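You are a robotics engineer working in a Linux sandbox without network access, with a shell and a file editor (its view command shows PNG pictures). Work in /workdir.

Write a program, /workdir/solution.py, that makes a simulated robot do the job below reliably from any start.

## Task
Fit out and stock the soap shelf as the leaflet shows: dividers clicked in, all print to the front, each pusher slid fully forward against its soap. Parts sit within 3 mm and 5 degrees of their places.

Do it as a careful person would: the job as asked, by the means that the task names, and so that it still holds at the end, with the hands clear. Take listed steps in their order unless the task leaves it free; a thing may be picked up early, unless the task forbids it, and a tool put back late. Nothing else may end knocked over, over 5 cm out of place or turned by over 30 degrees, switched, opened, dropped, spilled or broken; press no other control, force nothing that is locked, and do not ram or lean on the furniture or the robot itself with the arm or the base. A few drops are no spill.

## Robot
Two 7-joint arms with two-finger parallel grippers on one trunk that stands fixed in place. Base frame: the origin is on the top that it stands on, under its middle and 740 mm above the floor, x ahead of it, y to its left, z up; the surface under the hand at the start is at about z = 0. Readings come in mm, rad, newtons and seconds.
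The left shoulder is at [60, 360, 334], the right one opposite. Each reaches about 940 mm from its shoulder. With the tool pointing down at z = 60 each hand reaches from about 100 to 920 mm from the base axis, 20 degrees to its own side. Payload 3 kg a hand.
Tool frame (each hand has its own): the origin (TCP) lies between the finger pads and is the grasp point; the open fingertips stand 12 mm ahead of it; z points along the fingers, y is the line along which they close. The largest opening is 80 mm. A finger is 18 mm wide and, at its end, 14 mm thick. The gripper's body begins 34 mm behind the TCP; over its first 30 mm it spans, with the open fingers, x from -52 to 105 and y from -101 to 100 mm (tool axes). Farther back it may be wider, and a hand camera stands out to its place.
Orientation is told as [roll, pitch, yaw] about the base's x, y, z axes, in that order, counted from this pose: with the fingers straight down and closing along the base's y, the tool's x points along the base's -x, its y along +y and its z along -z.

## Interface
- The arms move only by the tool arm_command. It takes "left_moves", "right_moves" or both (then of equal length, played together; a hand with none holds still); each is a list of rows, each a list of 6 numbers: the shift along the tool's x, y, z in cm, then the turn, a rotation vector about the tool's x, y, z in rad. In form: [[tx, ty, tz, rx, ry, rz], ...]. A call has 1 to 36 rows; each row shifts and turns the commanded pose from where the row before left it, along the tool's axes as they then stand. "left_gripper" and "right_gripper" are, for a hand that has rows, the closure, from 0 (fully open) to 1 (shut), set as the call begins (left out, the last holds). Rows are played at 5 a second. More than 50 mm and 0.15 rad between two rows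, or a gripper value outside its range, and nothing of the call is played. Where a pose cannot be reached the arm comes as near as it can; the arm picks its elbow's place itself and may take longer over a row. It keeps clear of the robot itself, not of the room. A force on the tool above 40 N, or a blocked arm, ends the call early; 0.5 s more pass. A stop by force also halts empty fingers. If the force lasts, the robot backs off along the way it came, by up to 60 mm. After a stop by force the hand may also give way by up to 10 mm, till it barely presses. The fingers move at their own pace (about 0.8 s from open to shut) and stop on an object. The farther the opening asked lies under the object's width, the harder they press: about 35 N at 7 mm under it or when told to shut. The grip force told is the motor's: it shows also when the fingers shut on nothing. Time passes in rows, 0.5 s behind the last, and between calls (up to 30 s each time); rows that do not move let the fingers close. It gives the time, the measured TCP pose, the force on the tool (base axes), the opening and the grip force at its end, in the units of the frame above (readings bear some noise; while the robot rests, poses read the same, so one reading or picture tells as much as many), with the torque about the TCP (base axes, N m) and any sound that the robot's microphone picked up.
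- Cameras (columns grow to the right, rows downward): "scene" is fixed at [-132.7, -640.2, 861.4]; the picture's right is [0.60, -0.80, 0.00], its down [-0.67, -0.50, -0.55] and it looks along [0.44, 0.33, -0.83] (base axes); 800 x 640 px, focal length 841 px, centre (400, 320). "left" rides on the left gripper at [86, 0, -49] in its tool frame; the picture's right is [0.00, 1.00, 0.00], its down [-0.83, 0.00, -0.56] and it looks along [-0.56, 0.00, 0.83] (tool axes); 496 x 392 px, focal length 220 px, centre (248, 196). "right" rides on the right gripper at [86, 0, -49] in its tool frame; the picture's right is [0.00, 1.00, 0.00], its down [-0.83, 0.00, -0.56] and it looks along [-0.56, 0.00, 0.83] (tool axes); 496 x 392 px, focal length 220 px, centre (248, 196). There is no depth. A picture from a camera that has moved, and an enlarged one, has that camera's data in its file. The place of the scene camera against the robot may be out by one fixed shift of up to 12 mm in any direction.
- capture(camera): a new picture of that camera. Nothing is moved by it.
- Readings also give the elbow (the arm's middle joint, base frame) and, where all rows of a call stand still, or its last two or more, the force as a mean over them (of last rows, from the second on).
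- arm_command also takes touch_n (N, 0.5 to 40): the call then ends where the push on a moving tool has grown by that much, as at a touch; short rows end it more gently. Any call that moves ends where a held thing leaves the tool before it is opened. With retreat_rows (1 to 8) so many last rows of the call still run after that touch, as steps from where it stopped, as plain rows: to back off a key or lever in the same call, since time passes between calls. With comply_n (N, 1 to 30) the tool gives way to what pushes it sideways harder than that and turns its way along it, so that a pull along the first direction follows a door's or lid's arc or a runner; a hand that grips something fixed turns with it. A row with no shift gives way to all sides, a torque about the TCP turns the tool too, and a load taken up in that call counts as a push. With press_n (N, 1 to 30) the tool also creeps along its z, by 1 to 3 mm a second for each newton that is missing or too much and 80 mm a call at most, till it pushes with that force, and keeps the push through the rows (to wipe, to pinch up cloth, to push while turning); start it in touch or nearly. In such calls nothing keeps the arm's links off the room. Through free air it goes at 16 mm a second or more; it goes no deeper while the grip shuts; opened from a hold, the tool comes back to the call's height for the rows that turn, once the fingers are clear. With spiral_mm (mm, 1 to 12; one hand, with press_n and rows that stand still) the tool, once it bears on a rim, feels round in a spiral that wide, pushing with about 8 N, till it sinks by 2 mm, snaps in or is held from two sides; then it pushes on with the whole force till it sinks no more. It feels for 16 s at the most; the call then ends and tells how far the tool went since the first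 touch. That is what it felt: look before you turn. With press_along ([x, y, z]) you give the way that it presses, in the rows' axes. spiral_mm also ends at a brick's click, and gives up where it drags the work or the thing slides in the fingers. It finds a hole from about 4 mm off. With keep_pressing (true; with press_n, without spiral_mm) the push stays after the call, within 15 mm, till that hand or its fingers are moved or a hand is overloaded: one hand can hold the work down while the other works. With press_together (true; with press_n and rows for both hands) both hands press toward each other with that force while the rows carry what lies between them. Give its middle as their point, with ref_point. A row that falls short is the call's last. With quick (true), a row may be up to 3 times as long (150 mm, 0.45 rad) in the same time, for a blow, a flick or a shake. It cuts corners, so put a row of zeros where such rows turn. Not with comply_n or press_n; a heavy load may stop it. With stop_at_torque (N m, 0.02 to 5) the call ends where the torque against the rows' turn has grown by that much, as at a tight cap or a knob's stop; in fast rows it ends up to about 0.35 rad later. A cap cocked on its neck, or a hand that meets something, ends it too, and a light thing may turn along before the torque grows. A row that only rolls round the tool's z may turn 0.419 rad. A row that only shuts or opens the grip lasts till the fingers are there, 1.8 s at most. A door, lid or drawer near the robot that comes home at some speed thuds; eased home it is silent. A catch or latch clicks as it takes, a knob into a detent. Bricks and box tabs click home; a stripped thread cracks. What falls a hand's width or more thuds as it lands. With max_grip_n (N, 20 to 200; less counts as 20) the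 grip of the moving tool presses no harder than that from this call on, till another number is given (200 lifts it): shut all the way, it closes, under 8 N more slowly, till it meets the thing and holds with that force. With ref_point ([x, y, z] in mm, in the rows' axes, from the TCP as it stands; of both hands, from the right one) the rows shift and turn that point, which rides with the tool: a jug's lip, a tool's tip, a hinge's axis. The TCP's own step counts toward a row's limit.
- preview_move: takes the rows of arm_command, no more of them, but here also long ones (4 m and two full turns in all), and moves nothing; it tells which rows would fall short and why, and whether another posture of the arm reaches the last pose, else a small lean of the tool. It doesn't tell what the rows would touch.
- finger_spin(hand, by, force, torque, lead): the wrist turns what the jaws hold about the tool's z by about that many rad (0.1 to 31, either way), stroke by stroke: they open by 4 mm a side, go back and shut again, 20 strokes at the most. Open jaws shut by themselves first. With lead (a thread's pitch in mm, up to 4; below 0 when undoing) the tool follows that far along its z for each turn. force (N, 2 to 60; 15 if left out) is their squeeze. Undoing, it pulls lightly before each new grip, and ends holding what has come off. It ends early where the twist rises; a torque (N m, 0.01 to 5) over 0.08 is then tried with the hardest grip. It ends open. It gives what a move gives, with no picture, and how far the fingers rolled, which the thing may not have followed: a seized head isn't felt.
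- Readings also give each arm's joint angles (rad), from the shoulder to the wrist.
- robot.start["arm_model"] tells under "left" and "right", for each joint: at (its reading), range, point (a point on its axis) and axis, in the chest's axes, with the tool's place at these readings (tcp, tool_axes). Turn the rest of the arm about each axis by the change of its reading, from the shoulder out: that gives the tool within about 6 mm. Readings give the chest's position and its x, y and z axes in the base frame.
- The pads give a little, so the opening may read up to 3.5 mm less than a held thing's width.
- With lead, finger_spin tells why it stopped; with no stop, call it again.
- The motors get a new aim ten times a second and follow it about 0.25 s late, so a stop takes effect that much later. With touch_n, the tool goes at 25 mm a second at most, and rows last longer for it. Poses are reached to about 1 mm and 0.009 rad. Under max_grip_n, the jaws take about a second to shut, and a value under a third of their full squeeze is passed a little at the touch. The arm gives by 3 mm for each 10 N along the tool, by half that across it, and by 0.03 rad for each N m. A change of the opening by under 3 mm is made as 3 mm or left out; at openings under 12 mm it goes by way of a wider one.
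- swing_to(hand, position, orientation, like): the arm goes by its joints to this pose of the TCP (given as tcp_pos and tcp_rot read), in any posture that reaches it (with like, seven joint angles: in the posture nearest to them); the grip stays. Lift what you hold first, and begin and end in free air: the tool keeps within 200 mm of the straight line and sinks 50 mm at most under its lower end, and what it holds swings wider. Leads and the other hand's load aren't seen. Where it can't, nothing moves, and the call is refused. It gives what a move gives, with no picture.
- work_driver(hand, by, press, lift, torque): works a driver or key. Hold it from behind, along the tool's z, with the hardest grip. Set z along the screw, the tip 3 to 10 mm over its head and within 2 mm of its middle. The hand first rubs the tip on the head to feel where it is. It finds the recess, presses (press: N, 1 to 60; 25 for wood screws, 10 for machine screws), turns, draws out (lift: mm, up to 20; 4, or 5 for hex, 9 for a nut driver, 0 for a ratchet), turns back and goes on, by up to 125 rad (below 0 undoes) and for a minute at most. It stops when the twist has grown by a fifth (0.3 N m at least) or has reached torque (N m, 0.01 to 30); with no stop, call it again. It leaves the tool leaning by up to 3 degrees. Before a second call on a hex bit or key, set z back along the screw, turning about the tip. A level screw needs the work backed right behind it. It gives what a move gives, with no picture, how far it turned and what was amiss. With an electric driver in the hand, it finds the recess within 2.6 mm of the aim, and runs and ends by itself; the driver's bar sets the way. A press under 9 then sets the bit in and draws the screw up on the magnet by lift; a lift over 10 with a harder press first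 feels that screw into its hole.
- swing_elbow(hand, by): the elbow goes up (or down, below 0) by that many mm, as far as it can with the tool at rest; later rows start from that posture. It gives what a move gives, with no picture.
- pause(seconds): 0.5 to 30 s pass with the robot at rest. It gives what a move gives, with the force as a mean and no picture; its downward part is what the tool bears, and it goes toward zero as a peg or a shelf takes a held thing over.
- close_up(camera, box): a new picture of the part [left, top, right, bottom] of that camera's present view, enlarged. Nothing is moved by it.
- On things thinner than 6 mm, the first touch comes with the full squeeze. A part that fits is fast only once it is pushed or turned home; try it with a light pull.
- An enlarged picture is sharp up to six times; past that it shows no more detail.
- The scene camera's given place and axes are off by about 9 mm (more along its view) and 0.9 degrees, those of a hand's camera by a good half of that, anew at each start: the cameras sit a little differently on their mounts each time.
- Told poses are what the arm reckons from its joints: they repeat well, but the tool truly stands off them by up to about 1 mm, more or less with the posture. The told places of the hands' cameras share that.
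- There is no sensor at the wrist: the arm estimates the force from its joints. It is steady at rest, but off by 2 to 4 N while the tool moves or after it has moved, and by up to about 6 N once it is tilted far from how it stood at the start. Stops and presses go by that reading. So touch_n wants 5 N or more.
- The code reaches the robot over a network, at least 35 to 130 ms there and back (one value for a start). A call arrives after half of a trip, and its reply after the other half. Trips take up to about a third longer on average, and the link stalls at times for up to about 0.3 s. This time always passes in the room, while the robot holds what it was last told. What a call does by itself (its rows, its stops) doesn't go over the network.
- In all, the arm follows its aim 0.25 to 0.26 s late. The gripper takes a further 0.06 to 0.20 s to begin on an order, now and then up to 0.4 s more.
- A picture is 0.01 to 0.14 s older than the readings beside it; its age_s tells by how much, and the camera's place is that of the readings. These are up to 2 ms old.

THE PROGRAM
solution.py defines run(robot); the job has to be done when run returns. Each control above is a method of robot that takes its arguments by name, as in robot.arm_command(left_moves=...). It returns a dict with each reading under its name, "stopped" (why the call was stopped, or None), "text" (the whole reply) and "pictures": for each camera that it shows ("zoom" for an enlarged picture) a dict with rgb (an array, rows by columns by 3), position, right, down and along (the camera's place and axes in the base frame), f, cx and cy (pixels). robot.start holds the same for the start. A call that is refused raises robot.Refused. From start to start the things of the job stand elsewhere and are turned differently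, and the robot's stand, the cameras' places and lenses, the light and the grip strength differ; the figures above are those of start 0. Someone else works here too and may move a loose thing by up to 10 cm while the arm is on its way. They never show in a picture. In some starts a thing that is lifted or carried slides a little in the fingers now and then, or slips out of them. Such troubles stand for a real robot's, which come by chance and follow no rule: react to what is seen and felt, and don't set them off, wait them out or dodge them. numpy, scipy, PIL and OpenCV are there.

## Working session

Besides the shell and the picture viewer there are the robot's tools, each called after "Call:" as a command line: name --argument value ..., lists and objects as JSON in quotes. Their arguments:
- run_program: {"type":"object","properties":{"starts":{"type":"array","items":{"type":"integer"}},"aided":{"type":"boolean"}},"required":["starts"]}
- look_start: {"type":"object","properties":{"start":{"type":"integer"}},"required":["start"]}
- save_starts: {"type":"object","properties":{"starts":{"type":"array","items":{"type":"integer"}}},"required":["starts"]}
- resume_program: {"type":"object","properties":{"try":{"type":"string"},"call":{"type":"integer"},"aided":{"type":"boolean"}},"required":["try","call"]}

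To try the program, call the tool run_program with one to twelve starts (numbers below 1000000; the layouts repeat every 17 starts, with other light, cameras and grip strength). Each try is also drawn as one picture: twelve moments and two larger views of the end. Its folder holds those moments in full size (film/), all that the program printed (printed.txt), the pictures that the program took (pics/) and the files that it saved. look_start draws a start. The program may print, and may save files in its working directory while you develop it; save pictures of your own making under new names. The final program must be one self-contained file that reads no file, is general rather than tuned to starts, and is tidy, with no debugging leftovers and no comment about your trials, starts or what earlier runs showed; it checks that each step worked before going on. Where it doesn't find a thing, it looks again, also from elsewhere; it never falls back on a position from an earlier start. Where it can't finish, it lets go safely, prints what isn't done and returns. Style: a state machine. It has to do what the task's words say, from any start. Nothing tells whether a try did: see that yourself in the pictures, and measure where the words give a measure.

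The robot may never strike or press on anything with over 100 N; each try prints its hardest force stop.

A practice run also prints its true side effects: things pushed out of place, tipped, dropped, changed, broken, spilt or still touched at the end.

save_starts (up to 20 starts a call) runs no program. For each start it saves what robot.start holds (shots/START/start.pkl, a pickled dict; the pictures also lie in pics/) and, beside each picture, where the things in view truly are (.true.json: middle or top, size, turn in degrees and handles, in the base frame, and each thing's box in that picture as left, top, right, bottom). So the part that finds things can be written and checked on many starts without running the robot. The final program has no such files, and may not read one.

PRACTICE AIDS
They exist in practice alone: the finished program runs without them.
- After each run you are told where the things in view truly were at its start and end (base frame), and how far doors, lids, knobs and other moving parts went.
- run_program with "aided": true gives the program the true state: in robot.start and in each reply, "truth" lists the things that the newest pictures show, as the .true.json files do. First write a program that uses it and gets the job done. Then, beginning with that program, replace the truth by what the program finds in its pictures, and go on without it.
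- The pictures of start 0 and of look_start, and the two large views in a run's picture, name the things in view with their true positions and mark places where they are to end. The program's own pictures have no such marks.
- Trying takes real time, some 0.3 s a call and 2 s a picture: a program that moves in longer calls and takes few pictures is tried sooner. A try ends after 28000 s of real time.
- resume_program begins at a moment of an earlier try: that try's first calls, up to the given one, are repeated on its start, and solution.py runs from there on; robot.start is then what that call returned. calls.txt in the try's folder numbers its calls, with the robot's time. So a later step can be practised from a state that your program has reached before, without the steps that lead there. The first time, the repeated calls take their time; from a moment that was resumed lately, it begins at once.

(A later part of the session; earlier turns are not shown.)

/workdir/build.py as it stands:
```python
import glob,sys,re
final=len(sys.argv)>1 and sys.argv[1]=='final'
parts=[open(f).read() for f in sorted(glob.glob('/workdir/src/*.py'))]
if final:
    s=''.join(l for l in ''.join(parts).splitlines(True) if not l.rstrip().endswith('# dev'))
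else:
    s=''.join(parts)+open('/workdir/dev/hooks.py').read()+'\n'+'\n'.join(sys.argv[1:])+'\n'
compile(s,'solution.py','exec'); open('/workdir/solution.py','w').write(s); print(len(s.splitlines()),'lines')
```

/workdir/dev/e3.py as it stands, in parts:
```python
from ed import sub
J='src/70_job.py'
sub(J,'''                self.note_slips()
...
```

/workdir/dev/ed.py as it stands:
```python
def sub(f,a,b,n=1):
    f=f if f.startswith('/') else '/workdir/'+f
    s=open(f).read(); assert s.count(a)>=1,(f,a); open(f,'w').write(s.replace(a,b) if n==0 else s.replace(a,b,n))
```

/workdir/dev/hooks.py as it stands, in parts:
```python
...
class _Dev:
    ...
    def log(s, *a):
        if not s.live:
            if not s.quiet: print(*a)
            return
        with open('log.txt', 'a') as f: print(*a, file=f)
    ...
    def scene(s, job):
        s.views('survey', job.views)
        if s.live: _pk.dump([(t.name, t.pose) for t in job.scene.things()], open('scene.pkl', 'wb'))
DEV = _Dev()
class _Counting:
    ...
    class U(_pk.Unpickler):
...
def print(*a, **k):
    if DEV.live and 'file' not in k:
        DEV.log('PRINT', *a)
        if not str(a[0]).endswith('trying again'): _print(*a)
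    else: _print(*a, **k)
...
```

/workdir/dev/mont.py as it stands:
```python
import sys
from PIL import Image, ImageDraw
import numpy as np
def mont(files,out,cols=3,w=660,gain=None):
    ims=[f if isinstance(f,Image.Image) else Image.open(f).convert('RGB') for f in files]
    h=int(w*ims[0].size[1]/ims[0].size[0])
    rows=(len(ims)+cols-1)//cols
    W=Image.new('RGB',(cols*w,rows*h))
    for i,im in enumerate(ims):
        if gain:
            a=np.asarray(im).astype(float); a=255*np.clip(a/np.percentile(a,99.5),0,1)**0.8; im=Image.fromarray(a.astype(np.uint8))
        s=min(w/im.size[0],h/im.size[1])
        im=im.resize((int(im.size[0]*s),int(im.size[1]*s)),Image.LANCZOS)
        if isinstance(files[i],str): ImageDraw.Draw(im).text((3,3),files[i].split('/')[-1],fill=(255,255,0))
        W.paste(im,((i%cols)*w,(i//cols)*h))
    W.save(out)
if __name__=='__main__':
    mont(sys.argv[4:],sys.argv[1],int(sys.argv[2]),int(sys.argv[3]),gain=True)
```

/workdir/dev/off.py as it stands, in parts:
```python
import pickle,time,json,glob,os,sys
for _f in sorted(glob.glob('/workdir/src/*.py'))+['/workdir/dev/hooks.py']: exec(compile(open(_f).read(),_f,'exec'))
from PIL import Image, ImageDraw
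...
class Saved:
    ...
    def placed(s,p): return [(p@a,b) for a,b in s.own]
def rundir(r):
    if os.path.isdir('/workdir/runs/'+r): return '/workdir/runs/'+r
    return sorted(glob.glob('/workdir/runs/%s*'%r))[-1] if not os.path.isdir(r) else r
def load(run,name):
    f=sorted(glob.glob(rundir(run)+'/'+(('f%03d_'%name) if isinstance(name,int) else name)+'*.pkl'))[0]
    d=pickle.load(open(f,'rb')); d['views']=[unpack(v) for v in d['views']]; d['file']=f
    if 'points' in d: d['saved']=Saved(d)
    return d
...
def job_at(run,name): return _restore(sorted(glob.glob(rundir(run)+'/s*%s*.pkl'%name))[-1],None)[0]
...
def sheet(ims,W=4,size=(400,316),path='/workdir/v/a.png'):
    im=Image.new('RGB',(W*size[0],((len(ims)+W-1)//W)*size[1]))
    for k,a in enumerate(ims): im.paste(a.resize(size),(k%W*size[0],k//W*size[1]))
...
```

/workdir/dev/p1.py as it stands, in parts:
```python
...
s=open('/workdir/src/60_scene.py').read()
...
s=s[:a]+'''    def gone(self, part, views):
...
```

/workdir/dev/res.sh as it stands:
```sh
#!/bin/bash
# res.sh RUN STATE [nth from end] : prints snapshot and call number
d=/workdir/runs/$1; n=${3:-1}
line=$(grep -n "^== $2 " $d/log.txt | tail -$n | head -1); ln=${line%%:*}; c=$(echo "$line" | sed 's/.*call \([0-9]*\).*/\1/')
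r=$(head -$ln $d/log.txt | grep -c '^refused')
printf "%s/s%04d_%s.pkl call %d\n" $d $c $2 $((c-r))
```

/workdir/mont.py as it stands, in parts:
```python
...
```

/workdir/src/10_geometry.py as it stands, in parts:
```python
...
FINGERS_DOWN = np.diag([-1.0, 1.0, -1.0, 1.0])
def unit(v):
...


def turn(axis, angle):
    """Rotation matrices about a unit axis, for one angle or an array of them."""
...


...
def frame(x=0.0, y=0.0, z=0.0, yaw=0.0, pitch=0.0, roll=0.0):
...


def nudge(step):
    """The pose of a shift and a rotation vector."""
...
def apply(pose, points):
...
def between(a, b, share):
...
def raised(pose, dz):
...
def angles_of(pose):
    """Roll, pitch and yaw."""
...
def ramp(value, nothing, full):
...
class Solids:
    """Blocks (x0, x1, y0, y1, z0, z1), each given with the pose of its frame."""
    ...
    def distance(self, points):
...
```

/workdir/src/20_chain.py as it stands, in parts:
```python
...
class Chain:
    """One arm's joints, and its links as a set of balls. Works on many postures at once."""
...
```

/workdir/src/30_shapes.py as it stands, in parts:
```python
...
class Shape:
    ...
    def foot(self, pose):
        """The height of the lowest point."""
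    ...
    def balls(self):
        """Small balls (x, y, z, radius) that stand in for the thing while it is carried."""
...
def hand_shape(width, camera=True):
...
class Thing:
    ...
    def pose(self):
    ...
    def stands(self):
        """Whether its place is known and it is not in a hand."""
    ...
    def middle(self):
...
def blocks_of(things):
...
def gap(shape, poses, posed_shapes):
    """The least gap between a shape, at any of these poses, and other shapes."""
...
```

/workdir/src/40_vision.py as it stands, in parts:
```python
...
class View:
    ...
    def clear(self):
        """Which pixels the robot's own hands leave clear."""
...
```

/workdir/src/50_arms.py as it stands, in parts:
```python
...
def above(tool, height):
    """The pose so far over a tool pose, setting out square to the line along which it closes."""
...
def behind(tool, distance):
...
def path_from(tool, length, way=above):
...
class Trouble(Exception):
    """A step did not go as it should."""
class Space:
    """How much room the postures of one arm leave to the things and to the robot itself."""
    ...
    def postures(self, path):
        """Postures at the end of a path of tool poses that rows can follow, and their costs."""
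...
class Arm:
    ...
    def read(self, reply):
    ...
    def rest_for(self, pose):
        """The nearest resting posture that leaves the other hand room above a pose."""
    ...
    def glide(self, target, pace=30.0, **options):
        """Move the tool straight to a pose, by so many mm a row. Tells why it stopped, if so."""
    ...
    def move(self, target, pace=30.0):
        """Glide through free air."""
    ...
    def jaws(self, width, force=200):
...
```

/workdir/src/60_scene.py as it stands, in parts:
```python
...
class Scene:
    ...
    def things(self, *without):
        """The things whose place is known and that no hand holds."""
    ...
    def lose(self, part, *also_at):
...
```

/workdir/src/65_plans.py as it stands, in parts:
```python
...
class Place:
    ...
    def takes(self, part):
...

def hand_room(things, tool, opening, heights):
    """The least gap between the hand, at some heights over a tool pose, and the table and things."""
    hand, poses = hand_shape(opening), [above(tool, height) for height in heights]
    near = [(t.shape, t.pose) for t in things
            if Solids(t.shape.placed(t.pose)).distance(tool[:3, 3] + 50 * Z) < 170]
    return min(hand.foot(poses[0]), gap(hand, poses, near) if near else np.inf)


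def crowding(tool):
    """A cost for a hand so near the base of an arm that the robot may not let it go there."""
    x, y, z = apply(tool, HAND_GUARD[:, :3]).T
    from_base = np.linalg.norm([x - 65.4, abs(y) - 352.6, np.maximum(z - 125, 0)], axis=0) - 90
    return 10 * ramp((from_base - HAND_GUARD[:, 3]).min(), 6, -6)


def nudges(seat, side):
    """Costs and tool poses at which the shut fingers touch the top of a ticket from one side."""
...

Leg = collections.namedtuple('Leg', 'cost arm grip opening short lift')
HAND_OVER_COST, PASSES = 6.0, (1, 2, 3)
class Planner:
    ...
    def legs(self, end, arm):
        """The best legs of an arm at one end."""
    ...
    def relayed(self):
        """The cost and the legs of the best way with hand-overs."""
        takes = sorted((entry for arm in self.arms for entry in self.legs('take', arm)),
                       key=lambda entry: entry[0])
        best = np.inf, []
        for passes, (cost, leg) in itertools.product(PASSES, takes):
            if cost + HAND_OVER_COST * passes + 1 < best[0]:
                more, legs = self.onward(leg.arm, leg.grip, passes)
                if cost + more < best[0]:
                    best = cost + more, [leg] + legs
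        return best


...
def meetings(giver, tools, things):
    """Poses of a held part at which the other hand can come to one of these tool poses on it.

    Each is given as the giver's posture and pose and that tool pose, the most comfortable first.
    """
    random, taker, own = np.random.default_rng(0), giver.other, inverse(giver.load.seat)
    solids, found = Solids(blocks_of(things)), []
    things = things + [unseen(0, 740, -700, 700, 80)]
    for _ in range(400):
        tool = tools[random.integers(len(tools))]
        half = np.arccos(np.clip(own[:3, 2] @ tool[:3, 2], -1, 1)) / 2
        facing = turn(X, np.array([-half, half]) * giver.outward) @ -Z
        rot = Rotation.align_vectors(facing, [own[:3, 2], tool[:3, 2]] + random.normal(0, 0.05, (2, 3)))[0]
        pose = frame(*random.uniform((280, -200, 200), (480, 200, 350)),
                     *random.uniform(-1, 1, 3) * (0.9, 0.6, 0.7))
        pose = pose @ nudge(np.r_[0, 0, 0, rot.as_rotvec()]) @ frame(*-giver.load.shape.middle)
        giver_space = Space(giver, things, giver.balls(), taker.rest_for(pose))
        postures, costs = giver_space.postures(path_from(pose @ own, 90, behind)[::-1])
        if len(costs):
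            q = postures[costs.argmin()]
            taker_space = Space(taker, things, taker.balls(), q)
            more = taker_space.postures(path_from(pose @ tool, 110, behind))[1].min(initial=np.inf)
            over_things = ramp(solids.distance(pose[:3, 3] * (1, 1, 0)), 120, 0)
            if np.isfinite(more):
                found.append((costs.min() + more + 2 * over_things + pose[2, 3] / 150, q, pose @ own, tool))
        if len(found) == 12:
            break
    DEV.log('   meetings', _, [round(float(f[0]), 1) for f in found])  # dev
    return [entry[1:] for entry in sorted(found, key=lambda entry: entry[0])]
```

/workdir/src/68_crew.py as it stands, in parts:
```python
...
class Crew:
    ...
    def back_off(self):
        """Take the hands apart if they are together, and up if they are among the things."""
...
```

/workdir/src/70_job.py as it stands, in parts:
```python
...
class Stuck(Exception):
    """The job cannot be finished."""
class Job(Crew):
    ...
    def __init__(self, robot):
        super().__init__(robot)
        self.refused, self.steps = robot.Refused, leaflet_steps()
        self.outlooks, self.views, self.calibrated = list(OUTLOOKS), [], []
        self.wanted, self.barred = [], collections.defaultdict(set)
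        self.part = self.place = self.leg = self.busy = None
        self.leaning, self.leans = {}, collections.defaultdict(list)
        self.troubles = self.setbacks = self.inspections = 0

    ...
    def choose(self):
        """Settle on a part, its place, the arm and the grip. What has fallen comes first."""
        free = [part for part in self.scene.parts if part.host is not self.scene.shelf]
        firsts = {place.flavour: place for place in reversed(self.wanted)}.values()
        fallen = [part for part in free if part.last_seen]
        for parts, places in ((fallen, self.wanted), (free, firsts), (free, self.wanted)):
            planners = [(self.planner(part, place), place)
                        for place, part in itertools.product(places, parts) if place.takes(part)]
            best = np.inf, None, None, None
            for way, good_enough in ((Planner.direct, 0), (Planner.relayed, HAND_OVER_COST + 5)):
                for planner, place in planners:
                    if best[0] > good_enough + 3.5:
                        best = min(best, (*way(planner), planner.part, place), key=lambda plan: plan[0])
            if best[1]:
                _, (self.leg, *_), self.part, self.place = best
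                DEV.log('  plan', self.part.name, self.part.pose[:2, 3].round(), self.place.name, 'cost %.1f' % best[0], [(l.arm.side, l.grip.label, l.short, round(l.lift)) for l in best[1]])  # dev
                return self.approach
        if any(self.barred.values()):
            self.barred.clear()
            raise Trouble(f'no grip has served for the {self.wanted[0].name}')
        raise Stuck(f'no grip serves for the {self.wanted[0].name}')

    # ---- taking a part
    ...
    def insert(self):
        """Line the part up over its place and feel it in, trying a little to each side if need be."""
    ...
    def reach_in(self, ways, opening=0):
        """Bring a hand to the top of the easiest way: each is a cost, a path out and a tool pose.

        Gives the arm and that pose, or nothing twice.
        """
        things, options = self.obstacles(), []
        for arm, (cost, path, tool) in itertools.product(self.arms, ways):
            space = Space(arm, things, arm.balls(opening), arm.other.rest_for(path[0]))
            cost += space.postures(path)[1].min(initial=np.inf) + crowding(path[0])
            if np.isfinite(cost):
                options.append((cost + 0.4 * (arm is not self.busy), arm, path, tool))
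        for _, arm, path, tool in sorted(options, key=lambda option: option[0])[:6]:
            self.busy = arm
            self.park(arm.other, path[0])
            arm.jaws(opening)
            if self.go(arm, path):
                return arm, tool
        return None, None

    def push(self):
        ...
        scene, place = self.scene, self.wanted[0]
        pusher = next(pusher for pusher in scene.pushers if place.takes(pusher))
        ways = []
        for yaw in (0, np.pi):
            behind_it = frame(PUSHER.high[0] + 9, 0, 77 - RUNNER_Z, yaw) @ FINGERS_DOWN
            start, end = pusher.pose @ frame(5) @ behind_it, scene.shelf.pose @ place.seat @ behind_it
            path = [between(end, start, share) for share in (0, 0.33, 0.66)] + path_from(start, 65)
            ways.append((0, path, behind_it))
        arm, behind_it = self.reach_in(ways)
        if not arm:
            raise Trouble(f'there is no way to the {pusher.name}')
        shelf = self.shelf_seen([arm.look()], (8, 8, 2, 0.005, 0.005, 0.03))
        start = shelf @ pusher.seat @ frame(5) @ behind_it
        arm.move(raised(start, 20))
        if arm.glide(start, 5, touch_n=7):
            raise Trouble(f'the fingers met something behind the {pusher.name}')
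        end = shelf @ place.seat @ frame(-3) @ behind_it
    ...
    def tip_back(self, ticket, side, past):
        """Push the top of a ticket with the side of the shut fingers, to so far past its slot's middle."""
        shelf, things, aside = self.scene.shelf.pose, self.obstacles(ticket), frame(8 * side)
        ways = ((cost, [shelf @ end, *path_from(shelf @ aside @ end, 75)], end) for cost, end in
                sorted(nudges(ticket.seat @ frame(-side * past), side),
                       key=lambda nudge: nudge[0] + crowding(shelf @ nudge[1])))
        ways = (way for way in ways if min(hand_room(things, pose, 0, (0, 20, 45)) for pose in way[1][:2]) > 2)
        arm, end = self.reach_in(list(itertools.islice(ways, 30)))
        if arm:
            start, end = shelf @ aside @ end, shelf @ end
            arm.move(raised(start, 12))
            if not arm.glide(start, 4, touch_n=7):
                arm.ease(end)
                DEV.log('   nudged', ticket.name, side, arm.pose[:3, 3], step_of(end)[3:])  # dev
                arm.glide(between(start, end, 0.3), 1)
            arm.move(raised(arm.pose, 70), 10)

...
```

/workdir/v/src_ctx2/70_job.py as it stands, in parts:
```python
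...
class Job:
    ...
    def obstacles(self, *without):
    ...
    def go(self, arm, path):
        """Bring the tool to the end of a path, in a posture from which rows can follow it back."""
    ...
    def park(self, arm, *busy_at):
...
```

```bash
cd /workdir/dev && for r in 042_start64 042_start69 042_start72 038_start5 043_start102; do echo "## $r"; grep -a -n "STUCK" ../runs/$r/log.txt | head -2; ./res.sh $r choose 1; done; cat > t81.py <<'EOF'
from off import *
CASES=[('042_start64',None),('042_start69',None),('042_start72',None),('038_start5','0837_choose'),('043_start102',None)]
def case(r,n):
    job=job_at(r,n or 'choose')
    return job
if __name__=='__main__':
  for r,n in CASES:
    job=case(r,n)
    for p in job.scene.parts:
        if p.last_seen and p.stands() and p.host is None:
            print(r,p.name,p.middle().round(1),np.round(np.degrees(angles_of(p.pose))),[w.name for w in job.wanted])
            near=[(round(float(Solids(t.shape.placed(t.pose)).distance(apply(p.pose,p.shape.hull)).min()),1),t.name) for t in job.scene.things(p)]
            print('    ',sorted(near)[:5])
EOF
python3 t81.py
```

```text
## 042_start64
233:STUCK no grip serves for the divider
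/workdir/runs/042_start64/s0250_choose.pkl call 250
## 042_start69
971:STUCK no grip serves for the rose ticket
/workdir/runs/042_start69/s0992_choose.pkl call 980
## 042_start72
477:STUCK no grip serves for the front stop
/workdir/runs/042_start72/s0535_choose.pkl call 533
## 038_start5
897:STUCK no grip serves for the rose ticket
/workdir/runs/038_start5/s0837_choose.pkl call 832
## 043_start102
910:STUCK no grip serves for the ocean ticket
/workdir/runs/043_start102/s0973_choose.pkl call 961
042_start64 divider [457.   30.9  19.2] [-57.   0.  90.] ['divider']
     [(-0.9, 'divider'), (-0.4, 'shelf'), (1.1, 'divider'), (10.9, 'leaflet'), (15.2, 'ocean pusher')]
042_start69 rose ticket [403.8 116.1   1.5] [  9. -90. -22.] ['rose ticket']
     [(17.2, 'stand'), (22.6, 'shelf'), (34.9, 'divider'), (55.7, 'sign'), (65.1, 'rose soap')]
042_start72 front stop [ 459.6 -239.1    1.5] [-63.  90. -61.] ['front stop']
     [(20.5, 'leaflet'), (31.1, 'rose soap'), (41.6, 'shelf'), (46.9, 'divider'), (58.5, 'divider')]
038_start5 rose ticket [248.3 214.9  29.7] [-24.  79. -29.] ['rose ticket']
     [(0.3, 'shelf'), (1.9, 'divider'), (3.1, 'divider'), (4.4, 'front stop'), (10.8, 'rose soap')]
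043_start102 ocean ticket [64.9 -0.8  1.5] [-29. -90.  28.] ['ocean ticket']
     [(2.3, 'post'), (110.3, 'boom'), (143.7, 'shelf'), (154.1, 'rose ticket'), (179.5, 'divider')]
```

```bash
cd /workdir/dev && ls ../runs/042_start64 | head -30 | tr '\n' ' '; ls ../runs/042_start64/film | head -3; python3 - <<'EOF'
from off import *
ims=[]
for r in ('042_start64','042_start69','042_start72','038_start5','043_start102'):
    f=sorted(glob.glob(rundir(r)+'/film/*.png'))
    ims.append(Image.open(f[-1]).convert('RGB')); print(f[-1],ims[-1].size)
sheet(ims,3,(640,512))
EOF
```

```text
calls.txt end_truth.pkl f001_rack.pkl f002_resting_divider.pkl f003_held_divider.pkl f004_hunt.pkl f005_shelf.pkl f008_hunt.pkl f009_rack.pkl f010_resting_divider.pkl f011_held_divider.pkl f012_shelf.pkl f013_held_divider.pkl f014_shelf.pkl f015_held_divider.pkl f016_held_divider.pkl f017_rack.pkl f018_resting_divider.pkl f019_held_divider.pkl f020_shelf.pkl f021_held_divider.pkl f022_wide_divider.pkl f023_shelf.pkl f024_held_divider.pkl f025_wide_divider.pkl f026_rack.pkl f027_resting_divider.pkl f028_held_divider.pkl f029_shelf.pkl f030_held_divider.pkl 00_0s.png
01_23s.png
02_49s.png
/workdir/runs/042_start64/film/11_431s.png (640, 400)
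/workdir/runs/042_start69/film/11_1540s.png (640, 400)
/workdir/runs/042_start72/film/11_872s.png (640, 400)
/workdir/runs/038_start5/film/11_1262s.png (640, 400)
/workdir/runs/043_start102/film/11_1508s.png (640, 400)
```

View /workdir/v/a.png

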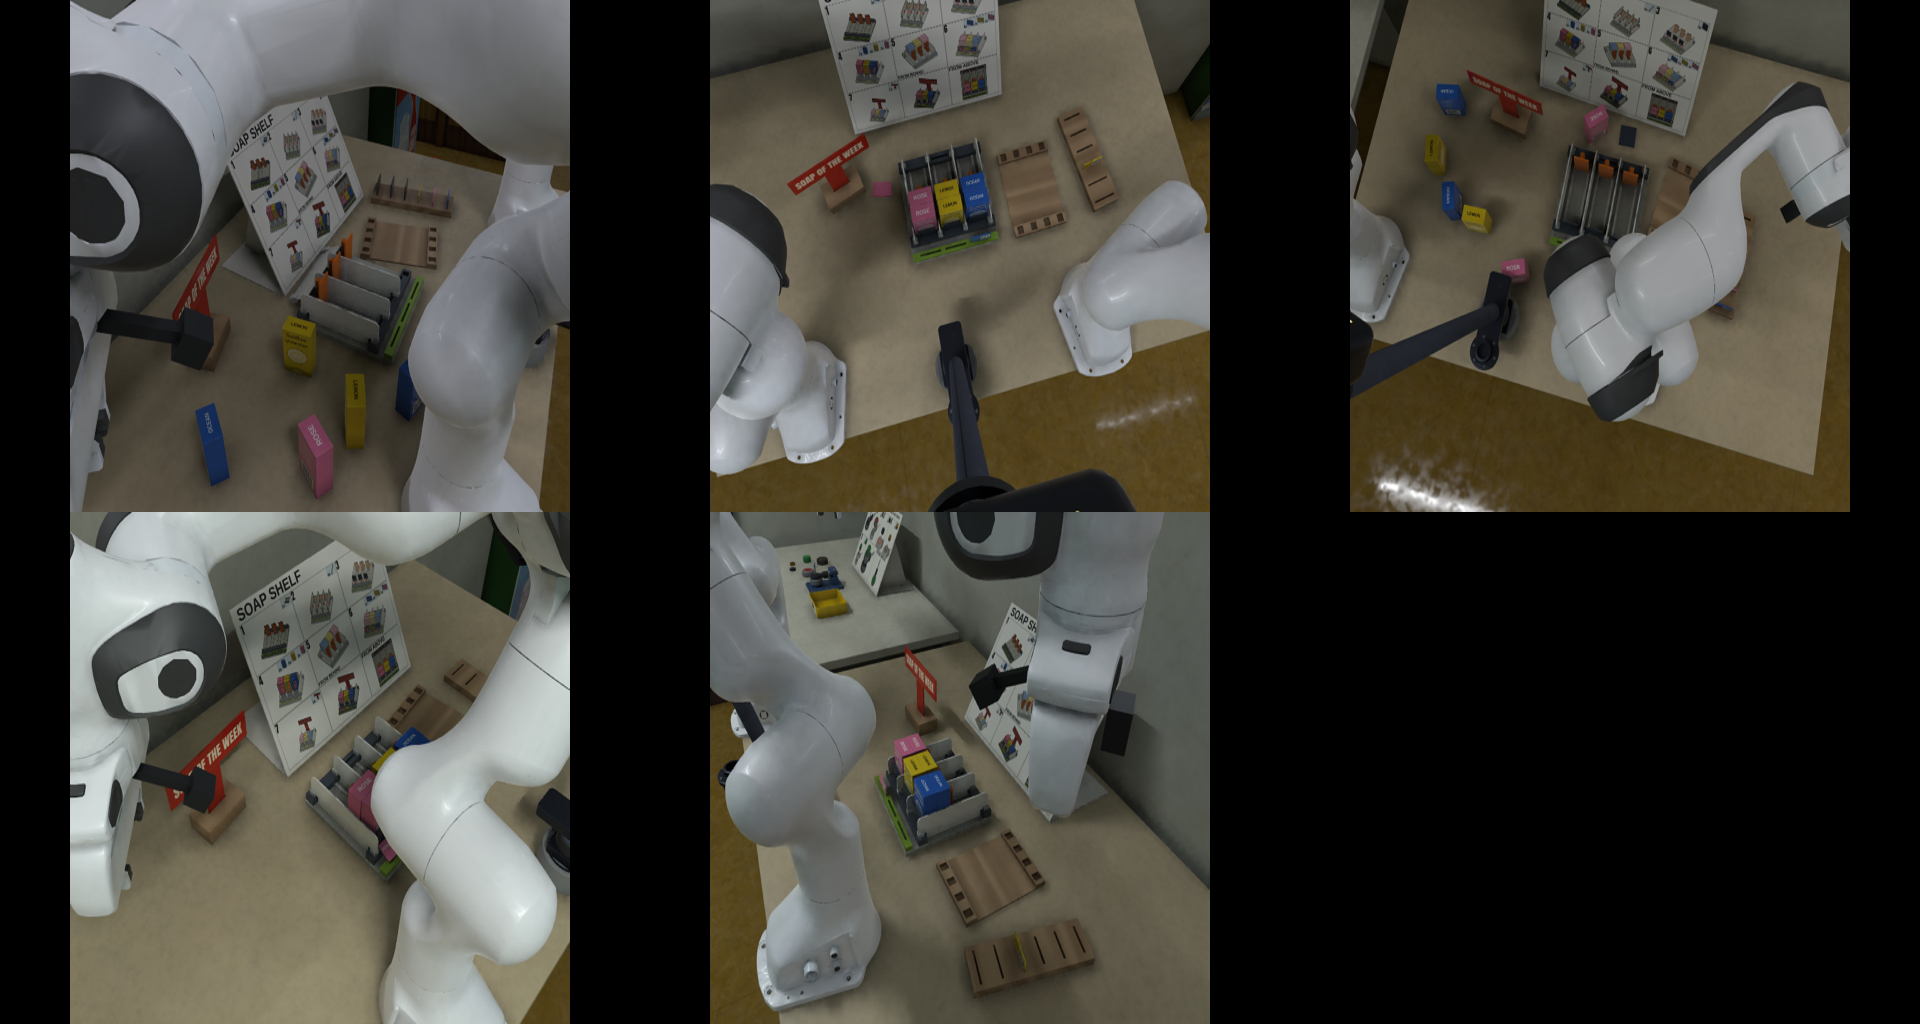

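```bash
cd /workdir/dev && python3 - <<'EOF'
from ed import sub
sub('src/65_plans.py','''def hand_room(things, tool, opening, heights):
    """The least gap between the hand, at some heights over a tool pose, and the table and things."""
    hand, poses = hand_shape(opening), [above(tool, height) for height in heights]
''','''def hand_room(things, tool, opening, heights, way=above):
    """The least gap between the hand, at some heights over a tool pose, and the table and things."""
    hand, poses = hand_shape(opening), [way(tool, height) for height in heights]
''')
sub('src/65_plans.py','''Leg = collections''','''def free_shifts(part, things):
    """For each bearing in which a part can slide, the cost and the shift that bring it most into the open."""
    solids, hull = Solids(blocks_of(things)), apply(part.pose, part.shape.hull)
    for bearing in np.arange(24) * np.pi / 12:
        lengths = np.arange(4, 141, 4)
        shifts = lengths[:, None] * turn(Z, bearing)[:, 0]
        room, middles = solids.distance(hull + shifts[:, None]).min(1), part.middle() + shifts
        free = np.minimum.accumulate(room) > min(solids.distance(hull).min(), 1) - 0.7
        cost = (3 * ramp(room, 50, 0) + 4 * ramp(solids.distance(middles * (1, 1, 0) + 70 * Z), 110, 20)
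                + 4 * ramp(np.linalg.norm(middles - (300, 0, 0), axis=1), 250, 500)
                + lengths / 100 + 4 * ramp(lengths, 40, 10))
        if free[3]:
            yield cost[free].min(), shifts[free][cost[free].argmin()]


def drags(part, things, random):
    """Ways for a fingertip on top of a part to draw it along: a cost, a path out and the way's ends."""
    points, normals = part.shape.skin
    tops = apply(part.pose, points[unit(normals) @ part.pose[2, :3] > 0.5])
    tips = np.array(list(itertools.product((-9, 9), (-14, 14), (12,))))
    tries = []
    for (cost, shift), _ in itertools.product(free_shifts(part, things), range(150)):
        top, lean = tops[random.integers(len(tops))], random.uniform(-0.65, 0.65, 2) * (1, 0.5)
        tool = frame(0, 0, 0, random.uniform(-np.pi, np.pi), *lean) @ FINGERS_DOWN
        tool[:3, 3] = top - min(apply(tool, tips), key=lambda tip: tip[2])
        cost += (2 * abs(lean).sum() + crowding(tool) + top[2] / 15
                 + 3 * np.linalg.norm(top - part.middle()) / np.ptp(tops, axis=0).max())
        tries.append((cost, tool, frame(*shift)))
    for cost, start, shift in sorted(tries, key=lambda entry: entry[0]):
        path = [between(shift @ start, start, share) for share in np.linspace(0, 1, 7)]
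        if all(hand_room(things, pose, 0, (0, 30, 70), behind) > 2 for pose in path[::-1]):
            yield cost, path + path_from(start, 80, behind)[1:], (start, shift)


Leg = collections''')
sub('src/70_job.py','''        if any(self.barred.values()):
            self.barred.clear()
            raise Trouble(f'no grip has served for the {self.wanted[0].name}')
        raise Stuck(f'no grip serves for the {self.wanted[0].name}')
''','''        fallen = [part for part in fallen if any(place.takes(part) for place in self.wanted)] or fallen
        self.part = min(fallen, key=self.dislodged.count, default=None)
        if self.part and self.dislodged.count(self.part) < 5:
            return self.dislodge
        if any(self.barred.values()):
            self.barred.clear()
            raise Trouble(f'no grip has served for the {self.wanted[0].name}')
        raise Stuck(f'no grip serves for the {self.wanted[0].name}')

    def dislodge(self):
        """Draw a fallen part that cannot be gripped into the open, with a fingertip on top of it."""
        part = self.part
        self.dislodged.append(part)
        arm, ends = self.reach_in(drags(part, self.obstacles(part), np.random.default_rng(len(self.dislodged))))
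        if arm:
            start, shift = ends
            DEV.log('   drag', part.name, part.middle(), shift[:3, 3], angles_of(start @ FINGERS_DOWN))  # dev
            arm.move(raised(start, 8), 15)
            self.scene.lose(part, shift @ part.pose)
            arm.glide(raised(start, -6), 2, touch_n=7)
            DEV.log('   touched', arm.pose[:3, 3] - start[:3, 3], arm.force)  # dev
            arm.glide(raised(arm.pose, -1))
            arm.glide(shift @ arm.pose, 5, touch_n=15)
            DEV.log('   dragged', arm.pose[:3, 3] - start[:3, 3], arm.force)  # dev
            arm.move(behind(arm.pose, 80), 10)
            self.back_off()
        return self.next_step
''')
sub('src/70_job.py','''self.wanted, self.barred = [], collections.defaultdict(set)''','''self.wanted, self.dislodged, self.barred = [], [], collections.defaultdict(set)''')
sub('src/70_job.py','''self.reach_in(list(itertools.islice(ways, 30)))''','''self.reach_in(ways)''')
sub('src/70_job.py','''        """Bring a hand to the top of the easiest way: each is a cost, a path out and a tool pose.

        Gives the arm and that pose, or nothing twice.
        """
        things, options = self.obstacles(), []
        for arm, (cost, path, tool) in itertools.product(self.arms, ways):
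            space = Space(arm, things, arm.balls(opening), arm.other.rest_for(path[0]))
            cost += space.postures(path)[1].min(initial=np.inf) + crowding(path[0])
            if np.isfinite(cost):
                options.append((cost + 0.4 * (arm is not self.busy), arm, path, tool))
        for _, arm, path, tool in sorted(options, key=lambda option: option[0])[:6]:
            self.busy = arm
            self.park(arm.other, path[0])
            arm.jaws(opening)
            if self.go(arm, path):
                return arm, tool
''','''        """Bring a hand to the top of the easiest of the first ways: each is a cost, a path out and an aim.

        Gives the arm and that aim, or nothing twice.
        """
        things, options = self.obstacles(), []
        for (cost, path, aim), arm in itertools.product(itertools.islice(ways, 40), self.arms):
            space = Space(arm, things, arm.balls(opening), arm.other.rest_for(path[0]))
            cost += space.postures(path)[1].min(initial=np.inf) + crowding(path[0])
            if np.isfinite(cost):
                options.append((cost + 0.4 * (arm is not self.busy), arm, path, aim))
        for _, arm, path, aim in sorted(options, key=lambda option: option[0])[:6]:
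            self.busy = arm
            self.park(arm.other, path[0])
            arm.jaws(opening)
            if self.go(arm, path):
                return arm, aim
''')
EOF
cat > t82.py <<'EOF'
from t81 import *
for r,n in CASES:
    job=case(r,n); self=job
    part=[p for p in job.scene.parts if p.last_seen and p.stands() and p.host is None][0]
    t=time.time(); things=job.obstacles(part)
    sh=sorted(free_shifts(part,things),key=lambda e:e[0])
    print(r,part.name,len(sh),[(round(float(c),1),s[:2].round().tolist()) for c,s in sh[:4]],'%.1f'%(time.time()-t))
    ways=list(itertools.islice(drags(part,things,np.random.default_rng(1)),40))
    t1=time.time()-t
    things, options = self.obstacles(), []
    for arm, (cost, path, tool) in itertools.product(self.arms, ways):
        space = Space(arm, things, arm.balls(0), arm.other.rest_for(path[0]))
        c2= space.postures(path)[1].min(initial=np.inf)
        if np.isfinite(c2): options.append((cost+c2+crowding(path[0]),round(float(cost),1),round(float(c2),1),arm.side,np.round(angles_of(path[0]@FINGERS_DOWN),2),tool[1][:2,3].round()))
    options.sort(key=lambda o:o[0])
    print('  ',len(ways),len(options),'%.1fs %.1fs'%(t1,time.time()-t))
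    for o in options[:2]: print('   ',o[1:])
EOF
python3 t82.py 2>&1 | cut -c1-220
```

```text
042_start64 divider 14 [(6.5, [11.0, -43.0]), (6.7, [-0.0, -76.0]), (6.7, [10.0, 39.0]), (7.2, [0.0, 88.0])] 0.2
   12 24 7.4s 7.8s
    (9.0, 0.0, 'left', array([0.25, 0.05, 0.08]), array([ 11., -43.]))
    (9.0, 0.1, 'right', array([0.25, 0.05, 0.08]), array([ 11., -43.]))
042_start69 rose ticket 24 [(1.3, [-111.0, 64.0]), (1.8, [-108.0, 29.0]), (2.2, [-99.0, 99.0]), (4.0, [-40.0, 0.0])] 0.0
   0 0 11.7s 11.7s
042_start72 front stop 24 [(4.9, [-10.0, -39.0]), (5.4, [-20.0, -35.0]), (5.5, [-0.0, -40.0]), (5.9, [-28.0, -28.0])] 0.0
   0 0 12.6s 12.6s
038_start5 rose ticket 8 [(1.5, [-121.0, -70.0]), (2.0, [-97.0, -26.0]), (2.4, [-99.0, -99.0]), (3.3, [-80.0, 0.0])] 0.0
   10 4 5.0s 5.3s
    (8.5, 0.2, 'right', array([-0.25,  0.34, -3.09]), array([ -70., -121.]))
    (8.9, 0.2, 'right', array([-0.26,  0.3 , -3.11]), array([ -70., -121.]))
043_start102 ocean ticket 13 [(1.4, [118.0, 68.0]), (1.4, [99.0, 99.0]), (1.5, [70.0, 121.0]), (1.6, [36.0, -135.0])] 0.0
   0 0 5.2s 5.2s
```

```bash
cd /workdir/dev && cat > /tmp/t.py <<'EOF'
import sys; sys.path.insert(0,'/workdir/dev')
from t81 import *
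job=case('042_start69',None)
part=[p for p in job.scene.parts if p.last_seen and p.stands() and p.host is None][0]
points, normals = part.shape.skin
tops = apply(part.pose, points[unit(normals) @ part.pose[2, :3] > 0.5])
print(len(tops),tops[:3], part.pose)
tool=frame(*tops[len(tops)//2]+(0,0,12))@FINGERS_DOWN
print(hand_room(job.obstacles(part),tool,0,(0,30,70),behind), [t.name for t in job.obstacles(part)], job.unseen)
EOF
python3 /tmp/t.py
```

```text
77 [[412.36  89.92   3.  ]
 [407.76  90.96   3.  ]
 [403.16  92.     3.  ]] [[  0.     0.22  -0.98 419.86]
 [ -0.     0.98   0.22 112.46]
 [  1.     0.     0.     1.5 ]
 [  0.     0.     0.     1.  ]]
-12.287394 ['shelf', 'leaflet', 'rack', 'holder', 'stand', 'post', 'boom', 'wall', 'arm base', 'arm base', 'rose pusher', 'lemon pusher', 'ocean pusher', 'rose soap', 'lemon soap', 'ocean soap', 'rose soap', 'lemon soap', 'ocean soap', 'sign', 'divider', 'divider', 'divider', 'divider', 'front stop', 'front stop', 'front stop', 'ocean ticket', 'lemon ticket'] []
```

```bash
cd /workdir/dev && cat > /tmp/t.py <<'EOF'
import sys; sys.path.insert(0,'/workdir/dev')
from t81 import *
for r,n in CASES:
    job=case(r,n)
    part=[p for p in job.scene.parts if p.last_seen and p.stands() and p.host is None][0]
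    points, normals = part.shape.skin
    tops = apply(part.pose, points[unit(normals) @ part.pose[2, :3] > 0.5])
    things=job.obstacles(part); random=np.random.default_rng(0)
    tips = np.array(list(itertools.product((-9, 9), (-14, 14), (12,))))
    out=[]; t=time.time()
    for _ in range(2500):
        top, lean = tops[random.integers(len(tops))], random.uniform(-1, 1, 2) * (1, 0.5)
        yaw=random.uniform(-np.pi, np.pi)
        tool = frame(0, 0, 0, yaw, *lean) @ FINGERS_DOWN
        tool[:3, 3] = top - min(apply(tool, tips), key=lambda tip: tip[2])
        hand=hand_shape(0); near=[(t.shape,t.pose) for t in things if Solids(t.shape.placed(t.pose)).distance(tool[:3, 3] + 50 * Z) < 170]
        g=gap(hand,[tool],near)
        if g>2 and hand.foot(tool)>2:
            out.append((round(float(min(g,20)),1),round(float(gap(hand,[behind(tool,h) for h in (30,70)],near)),1),round(float(gap(hand,[above(tool,h) for h in (30,70)],near)),1),round(yaw,2),lean.round(2).tolist(),(top-part.middle()).round().tolist()))
    out.sort(key=lambda o:-min(o[0],max(o[1],o[2])))
    print(r,len(out),sum(o[1]>2 for o in out),sum(o[2]>2 for o in out),'%.1f'%(time.time()-t))
    for o in out[:4]: print('   ',o)
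EOF
python3 /tmp/t.py
```

```text
042_start64 17 17 17 4.4
    (7.0, 27.4, 20.6, -0.15, [0.44, -0.14], [-21.0, -84.0, 14.0])
    (6.8, 20.3, 17.5, 2.28, [-0.09, 0.12], [-21.0, -84.0, 14.0])
    (6.7, 24.1, 19.6, 2.96, [0.16, -0.45], [-21.0, -84.0, 14.0])
    (6.4, 22.1, 15.2, -0.36, [0.37, -0.01], [-21.0, -72.0, 14.0])
042_start69 16 6 6 4.4
    (9.7, 9.3, 9.9, 0.4, [0.02, -0.39], [-9.0, 2.0, 2.0])
    (3.1, 14.5, 8.6, 0.31, [-0.13, -0.31], [-16.0, -6.0, 2.0])
    (3.1, 8.8, 12.7, 0.53, [-0.44, -0.42], [2.0, 9.0, 2.0])
    (3.1, 13.8, 8.3, 0.37, [-0.24, -0.37], [-7.0, -8.0, 2.0])
042_start72 1 1 1 4.5
    (3.6, 6.4, 11.4, -2.78, [0.32, -0.43], [-21.0, 7.0, 1.0])
038_start5 119 70 119 5.3
    (9.4, 24.2, 11.6, 3.1, [0.8, -0.25], [-7.0, -23.0, 2.0])
    (9.4, 3.6, 15.3, 2.96, [0.85, 0.35], [-7.0, -23.0, 2.0])
    (9.4, 20.1, 9.8, 0.01, [-0.56, 0.16], [-7.0, -23.0, 2.0])
    (8.9, 8.3, 16.4, 0.04, [-0.62, -0.38], [-11.0, -13.0, 1.0])
043_start102 0 0 0 3.5
```

```bash
cd /workdir/dev && python3 - <<'EOF'
from ed import sub
sub('src/65_plans.py','''def hand_room(things, tool, opening, heights, way=above):''','''def hand_room(things, tool, opening, heights):''')
sub('src/65_plans.py','''[way(tool, height) for height in heights]''','''[above(tool, height) for height in heights]''')
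s=open('/workdir/src/65_plans.py').read()
a=s.index('def free_shifts('); b=s.index('Leg = collections')
s=s[:a]+'''def free_shifts(part, things):
    """Costs and shifts by which a part can slide: the more they bring it into the open, the better."""
    solids, hull = Solids(blocks_of(things)), apply(part.pose, part.shape.hull)
    for bearing in np.arange(24) * np.pi / 12:
        lengths = np.arange(4, 141, 4)
        shifts = lengths[:, None] * turn(Z, bearing)[:, 0]
        room, middles = solids.distance(hull + shifts[:, None]).min(1), part.middle() + shifts
        free = np.minimum.accumulate(room) > min(solids.distance(hull).min(), 1) - 0.7
        costs = (3 * ramp(room, 50, 0) + 4 * ramp(solids.distance(middles * (1, 1, 0) + 70 * Z), 110, 20)
                 + 4 * ramp(np.linalg.norm(middles - (300, 0, 0), axis=1), 250, 500)
                 + lengths / 100 + 4 * ramp(lengths, 60, 10))
        yield from zip(costs[free][4::5], shifts[free][4::5])


def touches(part, random):
    """Costs and tool poses at which a corner of the shut fingers rests on top of a part."""
    points, normals = part.shape.skin
    tops = apply(part.pose, points[unit(normals) @ part.pose[2, :3] > 0.5])
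    tips = np.array(list(itertools.product((-9, 9), (-14, 14), (12,))))
    for top in random.choice(tops, 15000):
        yaw, pitch, roll = random.uniform(-1, 1, 3) * (np.pi, 0.85, 0.45)
        tool = frame(0, 0, 0, yaw, pitch, roll) @ FINGERS_DOWN
        tool[:3, 3] = top - min(apply(tool, tips), key=lambda tip: tip[2])
        off_middle = np.linalg.norm(top - part.middle()) / np.ptp(tops, axis=0).max()
        yield 2 * (abs(pitch) + abs(roll)) + top[2] / 15 + 4 * off_middle + crowding(tool), tool


def drags(part, things, random):
    """Ways for a fingertip to draw a part along: a cost, a path out, and its start and shift."""
    shifts = by_cost(free_shifts(part, things))
    things = [t for t in things if Solids(t.shape.placed(t.pose)).distance(part.middle()) < 320]
    for cost, start in by_cost(touches(part, random)):
        if shifts and all(hand_room(things, start, 0, (height,)) > 2 for height in (0, 30, 70)):
            for more, shift in shifts:
                path = [frame(*share * shift) @ start for share in np.linspace(1, 0, 8)]
                if (hand_room(things, path[0], 0, (0, 30, 70)) > 2
                        and all(hand_room(things, pose, 0, (0,)) > 2 for pose in path)):
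                    yield cost + 2 * more, path + path_from(start, 80)[1:], (start, frame(*shift))
                    break


'''+s[b:]
s=s.replace('''def crowding(tool):''','''def by_cost(entries):
    return sorted(entries, key=lambda entry: entry[0])


def crowding(tool):''',1)
s=s.replace('''sorted((entry for arm in self.arms for entry in self.legs('take', arm)),
                       key=lambda entry: entry[0])''','''by_cost(entry for arm in self.arms for entry in self.legs('take', arm))''')
s=s.replace('''sorted(found, key=lambda entry: entry[0])]''','''by_cost(found)]''')
open('/workdir/src/65_plans.py','w').write(s)
sub('src/70_job.py','''sorted(options, key=lambda option: option[0])[:6]''','''by_cost(options)[:6]''')
sub('src/70_job.py','''        ways = ((cost, [shelf @ end, *path_from(shelf @ aside @ end, 75)], end) for cost, end in
                sorted(nudges(ticket.seat @ frame(-side * past), side),
                       key=lambda nudge: nudge[0] + crowding(shelf @ nudge[1])))
''','''        ways = by_cost((cost + crowding(shelf @ end), [shelf @ end, *path_from(shelf @ aside @ end, 75)], end)
                       for cost, end in nudges(ticket.seat @ frame(-side * past), side))
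''')
sub('src/70_job.py','''            arm.move(behind(arm.pose, 80), 10)
            self.back_off()
''','''            arm.move(above(arm.pose, 75), 10)
            self.back_off()
''')
EOF
python3 t82.py 2>&1 | cut -c1-220
```

```text
042_start64 divider 23 [(6.7, [-0.0, -80.0]), (6.8, [-0.0, -60.0]), (7.0, [16.0, 58.0]), (7.3, [0.0, 80.0])] 0.2
   40 78 11.6s 13.0s
    (15.1, 0.0, 'right', array([-0.  , -0.01, -0.03]), array([ -0., -80.]))
    (15.1, 0.0, 'left', array([-0.  , -0.01, -0.03]), array([ -0., -80.]))
042_start69 rose ticket 68 [(1.4, [-104.0, 60.0]), (1.4, [-121.0, 70.0]), (1.7, [-87.0, 50.0]), (1.8, [-116.0, 31.0])] 0.0
   14 14 25.3s 25.9s
    (4.8, 2.3, 'right', array([-0.45,  0.04,  0.58]), array([-104.,   60.]))
    (4.7, 2.6, 'right', array([-0.26,  0.06,  0.43]), array([-104.,   60.]))
042_start72 front stop 96 [(5.7, [-16.0, -58.0]), (6.0, [135.0, 36.0]), (6.1, [-0.0, -60.0]), (6.2, [140.0, 0.0])] 0.0
   3 4 22.8s 22.9s
    (15.1, 0.1, 'right', array([-0.02,  0.37, -0.59]), array([-16., -58.]))
    (15.8, 1.0, 'left', array([ 0.28,  0.21, -0.51]), array([-10., -39.]))
038_start5 rose ticket 50 [(1.5, [-121.0, -70.0]), (1.9, [-104.0, -60.0]), (2.0, [-97.0, -26.0]), (2.2, [-116.0, -31.0])] 0.0
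   40 24 7.5s 8.4s
    (6.5, 0.8, 'right', array([-0.04,  0.44, -2.92]), array([-121.,  -70.]))
    (6.4, 1.2, 'right', array([-0.17,  0.29,  3.03]), array([-121.,  -70.]))
043_start102 ocean ticket 91 [(1.4, [121.0, 70.0]), (1.4, [99.0, 99.0]), (1.5, [70.0, 121.0]), (1.6, [36.0, -135.0])] 0.0
   0 0 16.6s 16.6s
```

```bash
cd /workdir/dev && sed -n 84,150p hooks.py; sed -n 1,40p ../src/20_chain.py
```

```text
class _Counting:
    def __init__(s, robot): s._r = robot; s.start = robot.start; s.Refused = robot.Refused
    def __getattr__(s, name):
        f = getattr(s._r, name)
        def call(*a, **k):
            DEV.count += 1
            r = f(*a, **k)
            if 'truth' in r and r['truth']: DEV.truth = r['truth']
            return r
        return call
DEV.count = 0
def _named():
    return {id(v): k for k, v in globals().items() if isinstance(v, (type, Shape)) and not k.startswith('_') and getattr(v, '__module__', '').split('.')[0] not in ('scipy', 'builtins')}
def _snapshot(job, state):
    names = _named()
    class P(_pk.Pickler):
        def persistent_id(s, o):
            if isinstance(o, _Counting): return 'ROBOT'
            if isinstance(o, View): return 'NONE'
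            return names.get(id(o))
    with open('s%04d_%s.pkl' % (DEV.count, state.__name__), 'wb') as f: P(f).dump((job, state.__name__, DEV.count, DEV.n))
def _restore(path, robot):
    class U(_pk.Unpickler):
        def persistent_load(s, k): return robot if k == 'ROBOT' else None if k == 'NONE' else globals()[k]
    job, name, DEV.count, DEV.n = U(open(path, 'rb')).load()
    return job, name
def run(robot):
    DEV.start(robot); robot = _Counting(robot)
    if 'resume' in DEV.opts:
        job, name = _restore(DEV.opts['resume'], robot)
        for k, v in DEV.opts.get('set', {}).items(): setattr(job, k, v)
        if 'script' in DEV.opts: return DEV.opts['script'](job)
        job.run(getattr(job, DEV.opts.get('state', name)))
    else:
        job = Job(robot)
        if 'script' in DEV.opts:
            state = job.survey
            while state != job.next_step: state = state()
            return DEV.opts['script'](job)
        job.run(job.survey)
    DEV.verdict(job)

_print = print
def print(*a, **k):
    if DEV.live and 'file' not in k:
        DEV.log('PRINT', *a)
        if not str(a[0]).endswith('trying again'): _print(*a)
    else: _print(*a, **k)
_swing = Arm.swing
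def _swing_drop(self, q, pose):
    o = DEV.opts.get('drop'); part = self.load
    if o and part is not None and DEV.live and getattr(DEV, 'now', '') in ('carry', 'hand_over'):
        if not hasattr(DEV, 'rng'): DEV.rng = np.random.default_rng(int(abs(DEV.robot.start['pictures']['scene']['position'][0]) * 10) + o.get('seed', 0)); DEV.dropped = set()
        kind = {DIVIDER: 'divider', STOP: 'stop', SIGN: 'sign', BOX: 'box', TICKET: 'ticket'}[part.shape]
        if kind not in DEV.dropped and DEV.rng.random() < o.get(kind, 0) * min(1, abs(q - self.q).max() / 0.9):
            DEV.dropped.add(kind); mid = self.q + (q - self.q) * DEV.rng.uniform(0.1, 0.9)
            _swing(self, mid, self.chain.tool_pose(mid))
            DEV.log('INJECTED DROP', part.name, self.pose[:3, 3].round())
            self.jaws(self.grip.width + 8); self.jaws(0)
    _swing(self, q, pose)
Arm.swing = _swing_drop

# -------------------------------------------------------------------------------- kinematics

def angle_about(axis, a, b):
    return np.arctan2(np.cross(a, b) @ axis, (a * b).sum(-1) - (a @ axis) * (b @ axis))


def two_turns(outer, inner, a, b, branch):
    """Angles about two crossing axes that carry the vectors a to b; NaN where there are none."""
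    c = outer @ inner
    p, q = b @ outer, a @ inner
    u, v = (p - c * q) / (1 - c * c), (q - c * p) / (1 - c * c)
    w2 = ((a * a).sum(-1) - u * u - v * v - 2 * u * v * c) / (1 - c * c)
    w = branch * np.sqrt(np.where(w2 >= 0, w2, np.nan))
    middle = u[:, None] * outer + v[:, None] * inner + w[:, None] * np.cross(outer, inner)
    return angle_about(outer, middle, b), angle_about(inner, a, middle)


class Chain:
    """One arm's joints, and its links as a set of balls. Works on many postures at once."""

    def __init__(self, start, side):
        model = start['arm_model'][side]
        chest = np.array(start['chest axes'], float).T
        origin = np.array(start['chest position'], float)
        self.at = np.array(model['at'])
        self.low, self.high = np.array(model['range']).T
        self.point = np.array(model['point']) @ chest.T + origin
        self.axis = unit(np.array(model['axis']) @ chest.T)
        self.tool = np.eye(4)
        self.tool[:3, :3] = orthonormal(chest @ np.array(model['tool_axes']).T)
        self.tool[:3, 3] = chest @ model['tcp'] + origin
        self.shoulder = self.point[1]
        s, e, w, f = self.point[[1, 3, 4, 6]]
        a = self.axis * np.sign(self.axis[0] @ Z)      # the left arm is the right one's mirror image
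        balls = [(0, s - 72 * a[1], 58), (0, s - 40 * a[1] - 75 * Z, 58),
                 (1, s + 72 * a[1], 58), (1, s + 40 * a[1] + 75 * a[2], 58),
                 (1, s + 160 * a[2], 58), (2, s + 240 * a[2], 60),
                 (2, e + 55 * a[3], 62), (3, e - 55 * a[3], 62), (3, w - 300 * a[4], 60),
                 (4, w - 230 * a[4], 56), (4, w - 160 * a[4] + 55 * a[5], 48),
```

```bash
cd /workdir/dev && python3 - <<'EOF'
from ed import sub
sub('dev/hooks.py','''    job, name, DEV.count, DEV.n = U(open(path, 'rb')).load()
''','''    job, name, DEV.count, DEV.n = U(open(path, 'rb')).load()
    if not hasattr(job, 'dislodged'):
        import os
        job.dislodged = []
        st = _pk.load(open(os.path.dirname(path) + '/start.pkl', 'rb'))
        for a in job.arms: a.chain = Chain(st, a.side)
        for k, v in dict(leaning={}, leans=collections.defaultdict(list), inspections=0, setbacks=0).items():
            if not hasattr(job, k): setattr(job, k, v)
''')
EOF
python3 -c "
from off import *
j=job_at('042_start69','0992_choose'); print(j.dislodged, j.troubles, [k for k in vars(j)])
j=job_at('038_start5','0837_choose'); print(j.dislodged, j.troubles, [k for k in vars(j)])
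"; cd .. && python3 build.py "DEV.opts=dict(resume='/workdir/runs/042_start69/s0992_choose.pkl')"
```

```text
[] 5 ['arms', 'scene', 'unseen', 'refused', 'steps', 'outlooks', 'views', 'calibrated', 'wanted', 'barred', 'part', 'place', 'leg', 'busy', 'leaning', 'leans', 'troubles', 'setbacks', 'inspections', 'dislodged']
[] 4 ['arms', 'scene', 'unseen', 'refused', 'steps', 'outlooks', 'views', 'calibrated', 'wanted', 'barred', 'part', 'place', 'leg', 'busy', 'leaning', 'leans', 'troubles', 'setbacks', 'inspections', 'dislodged']
2819 lines
```

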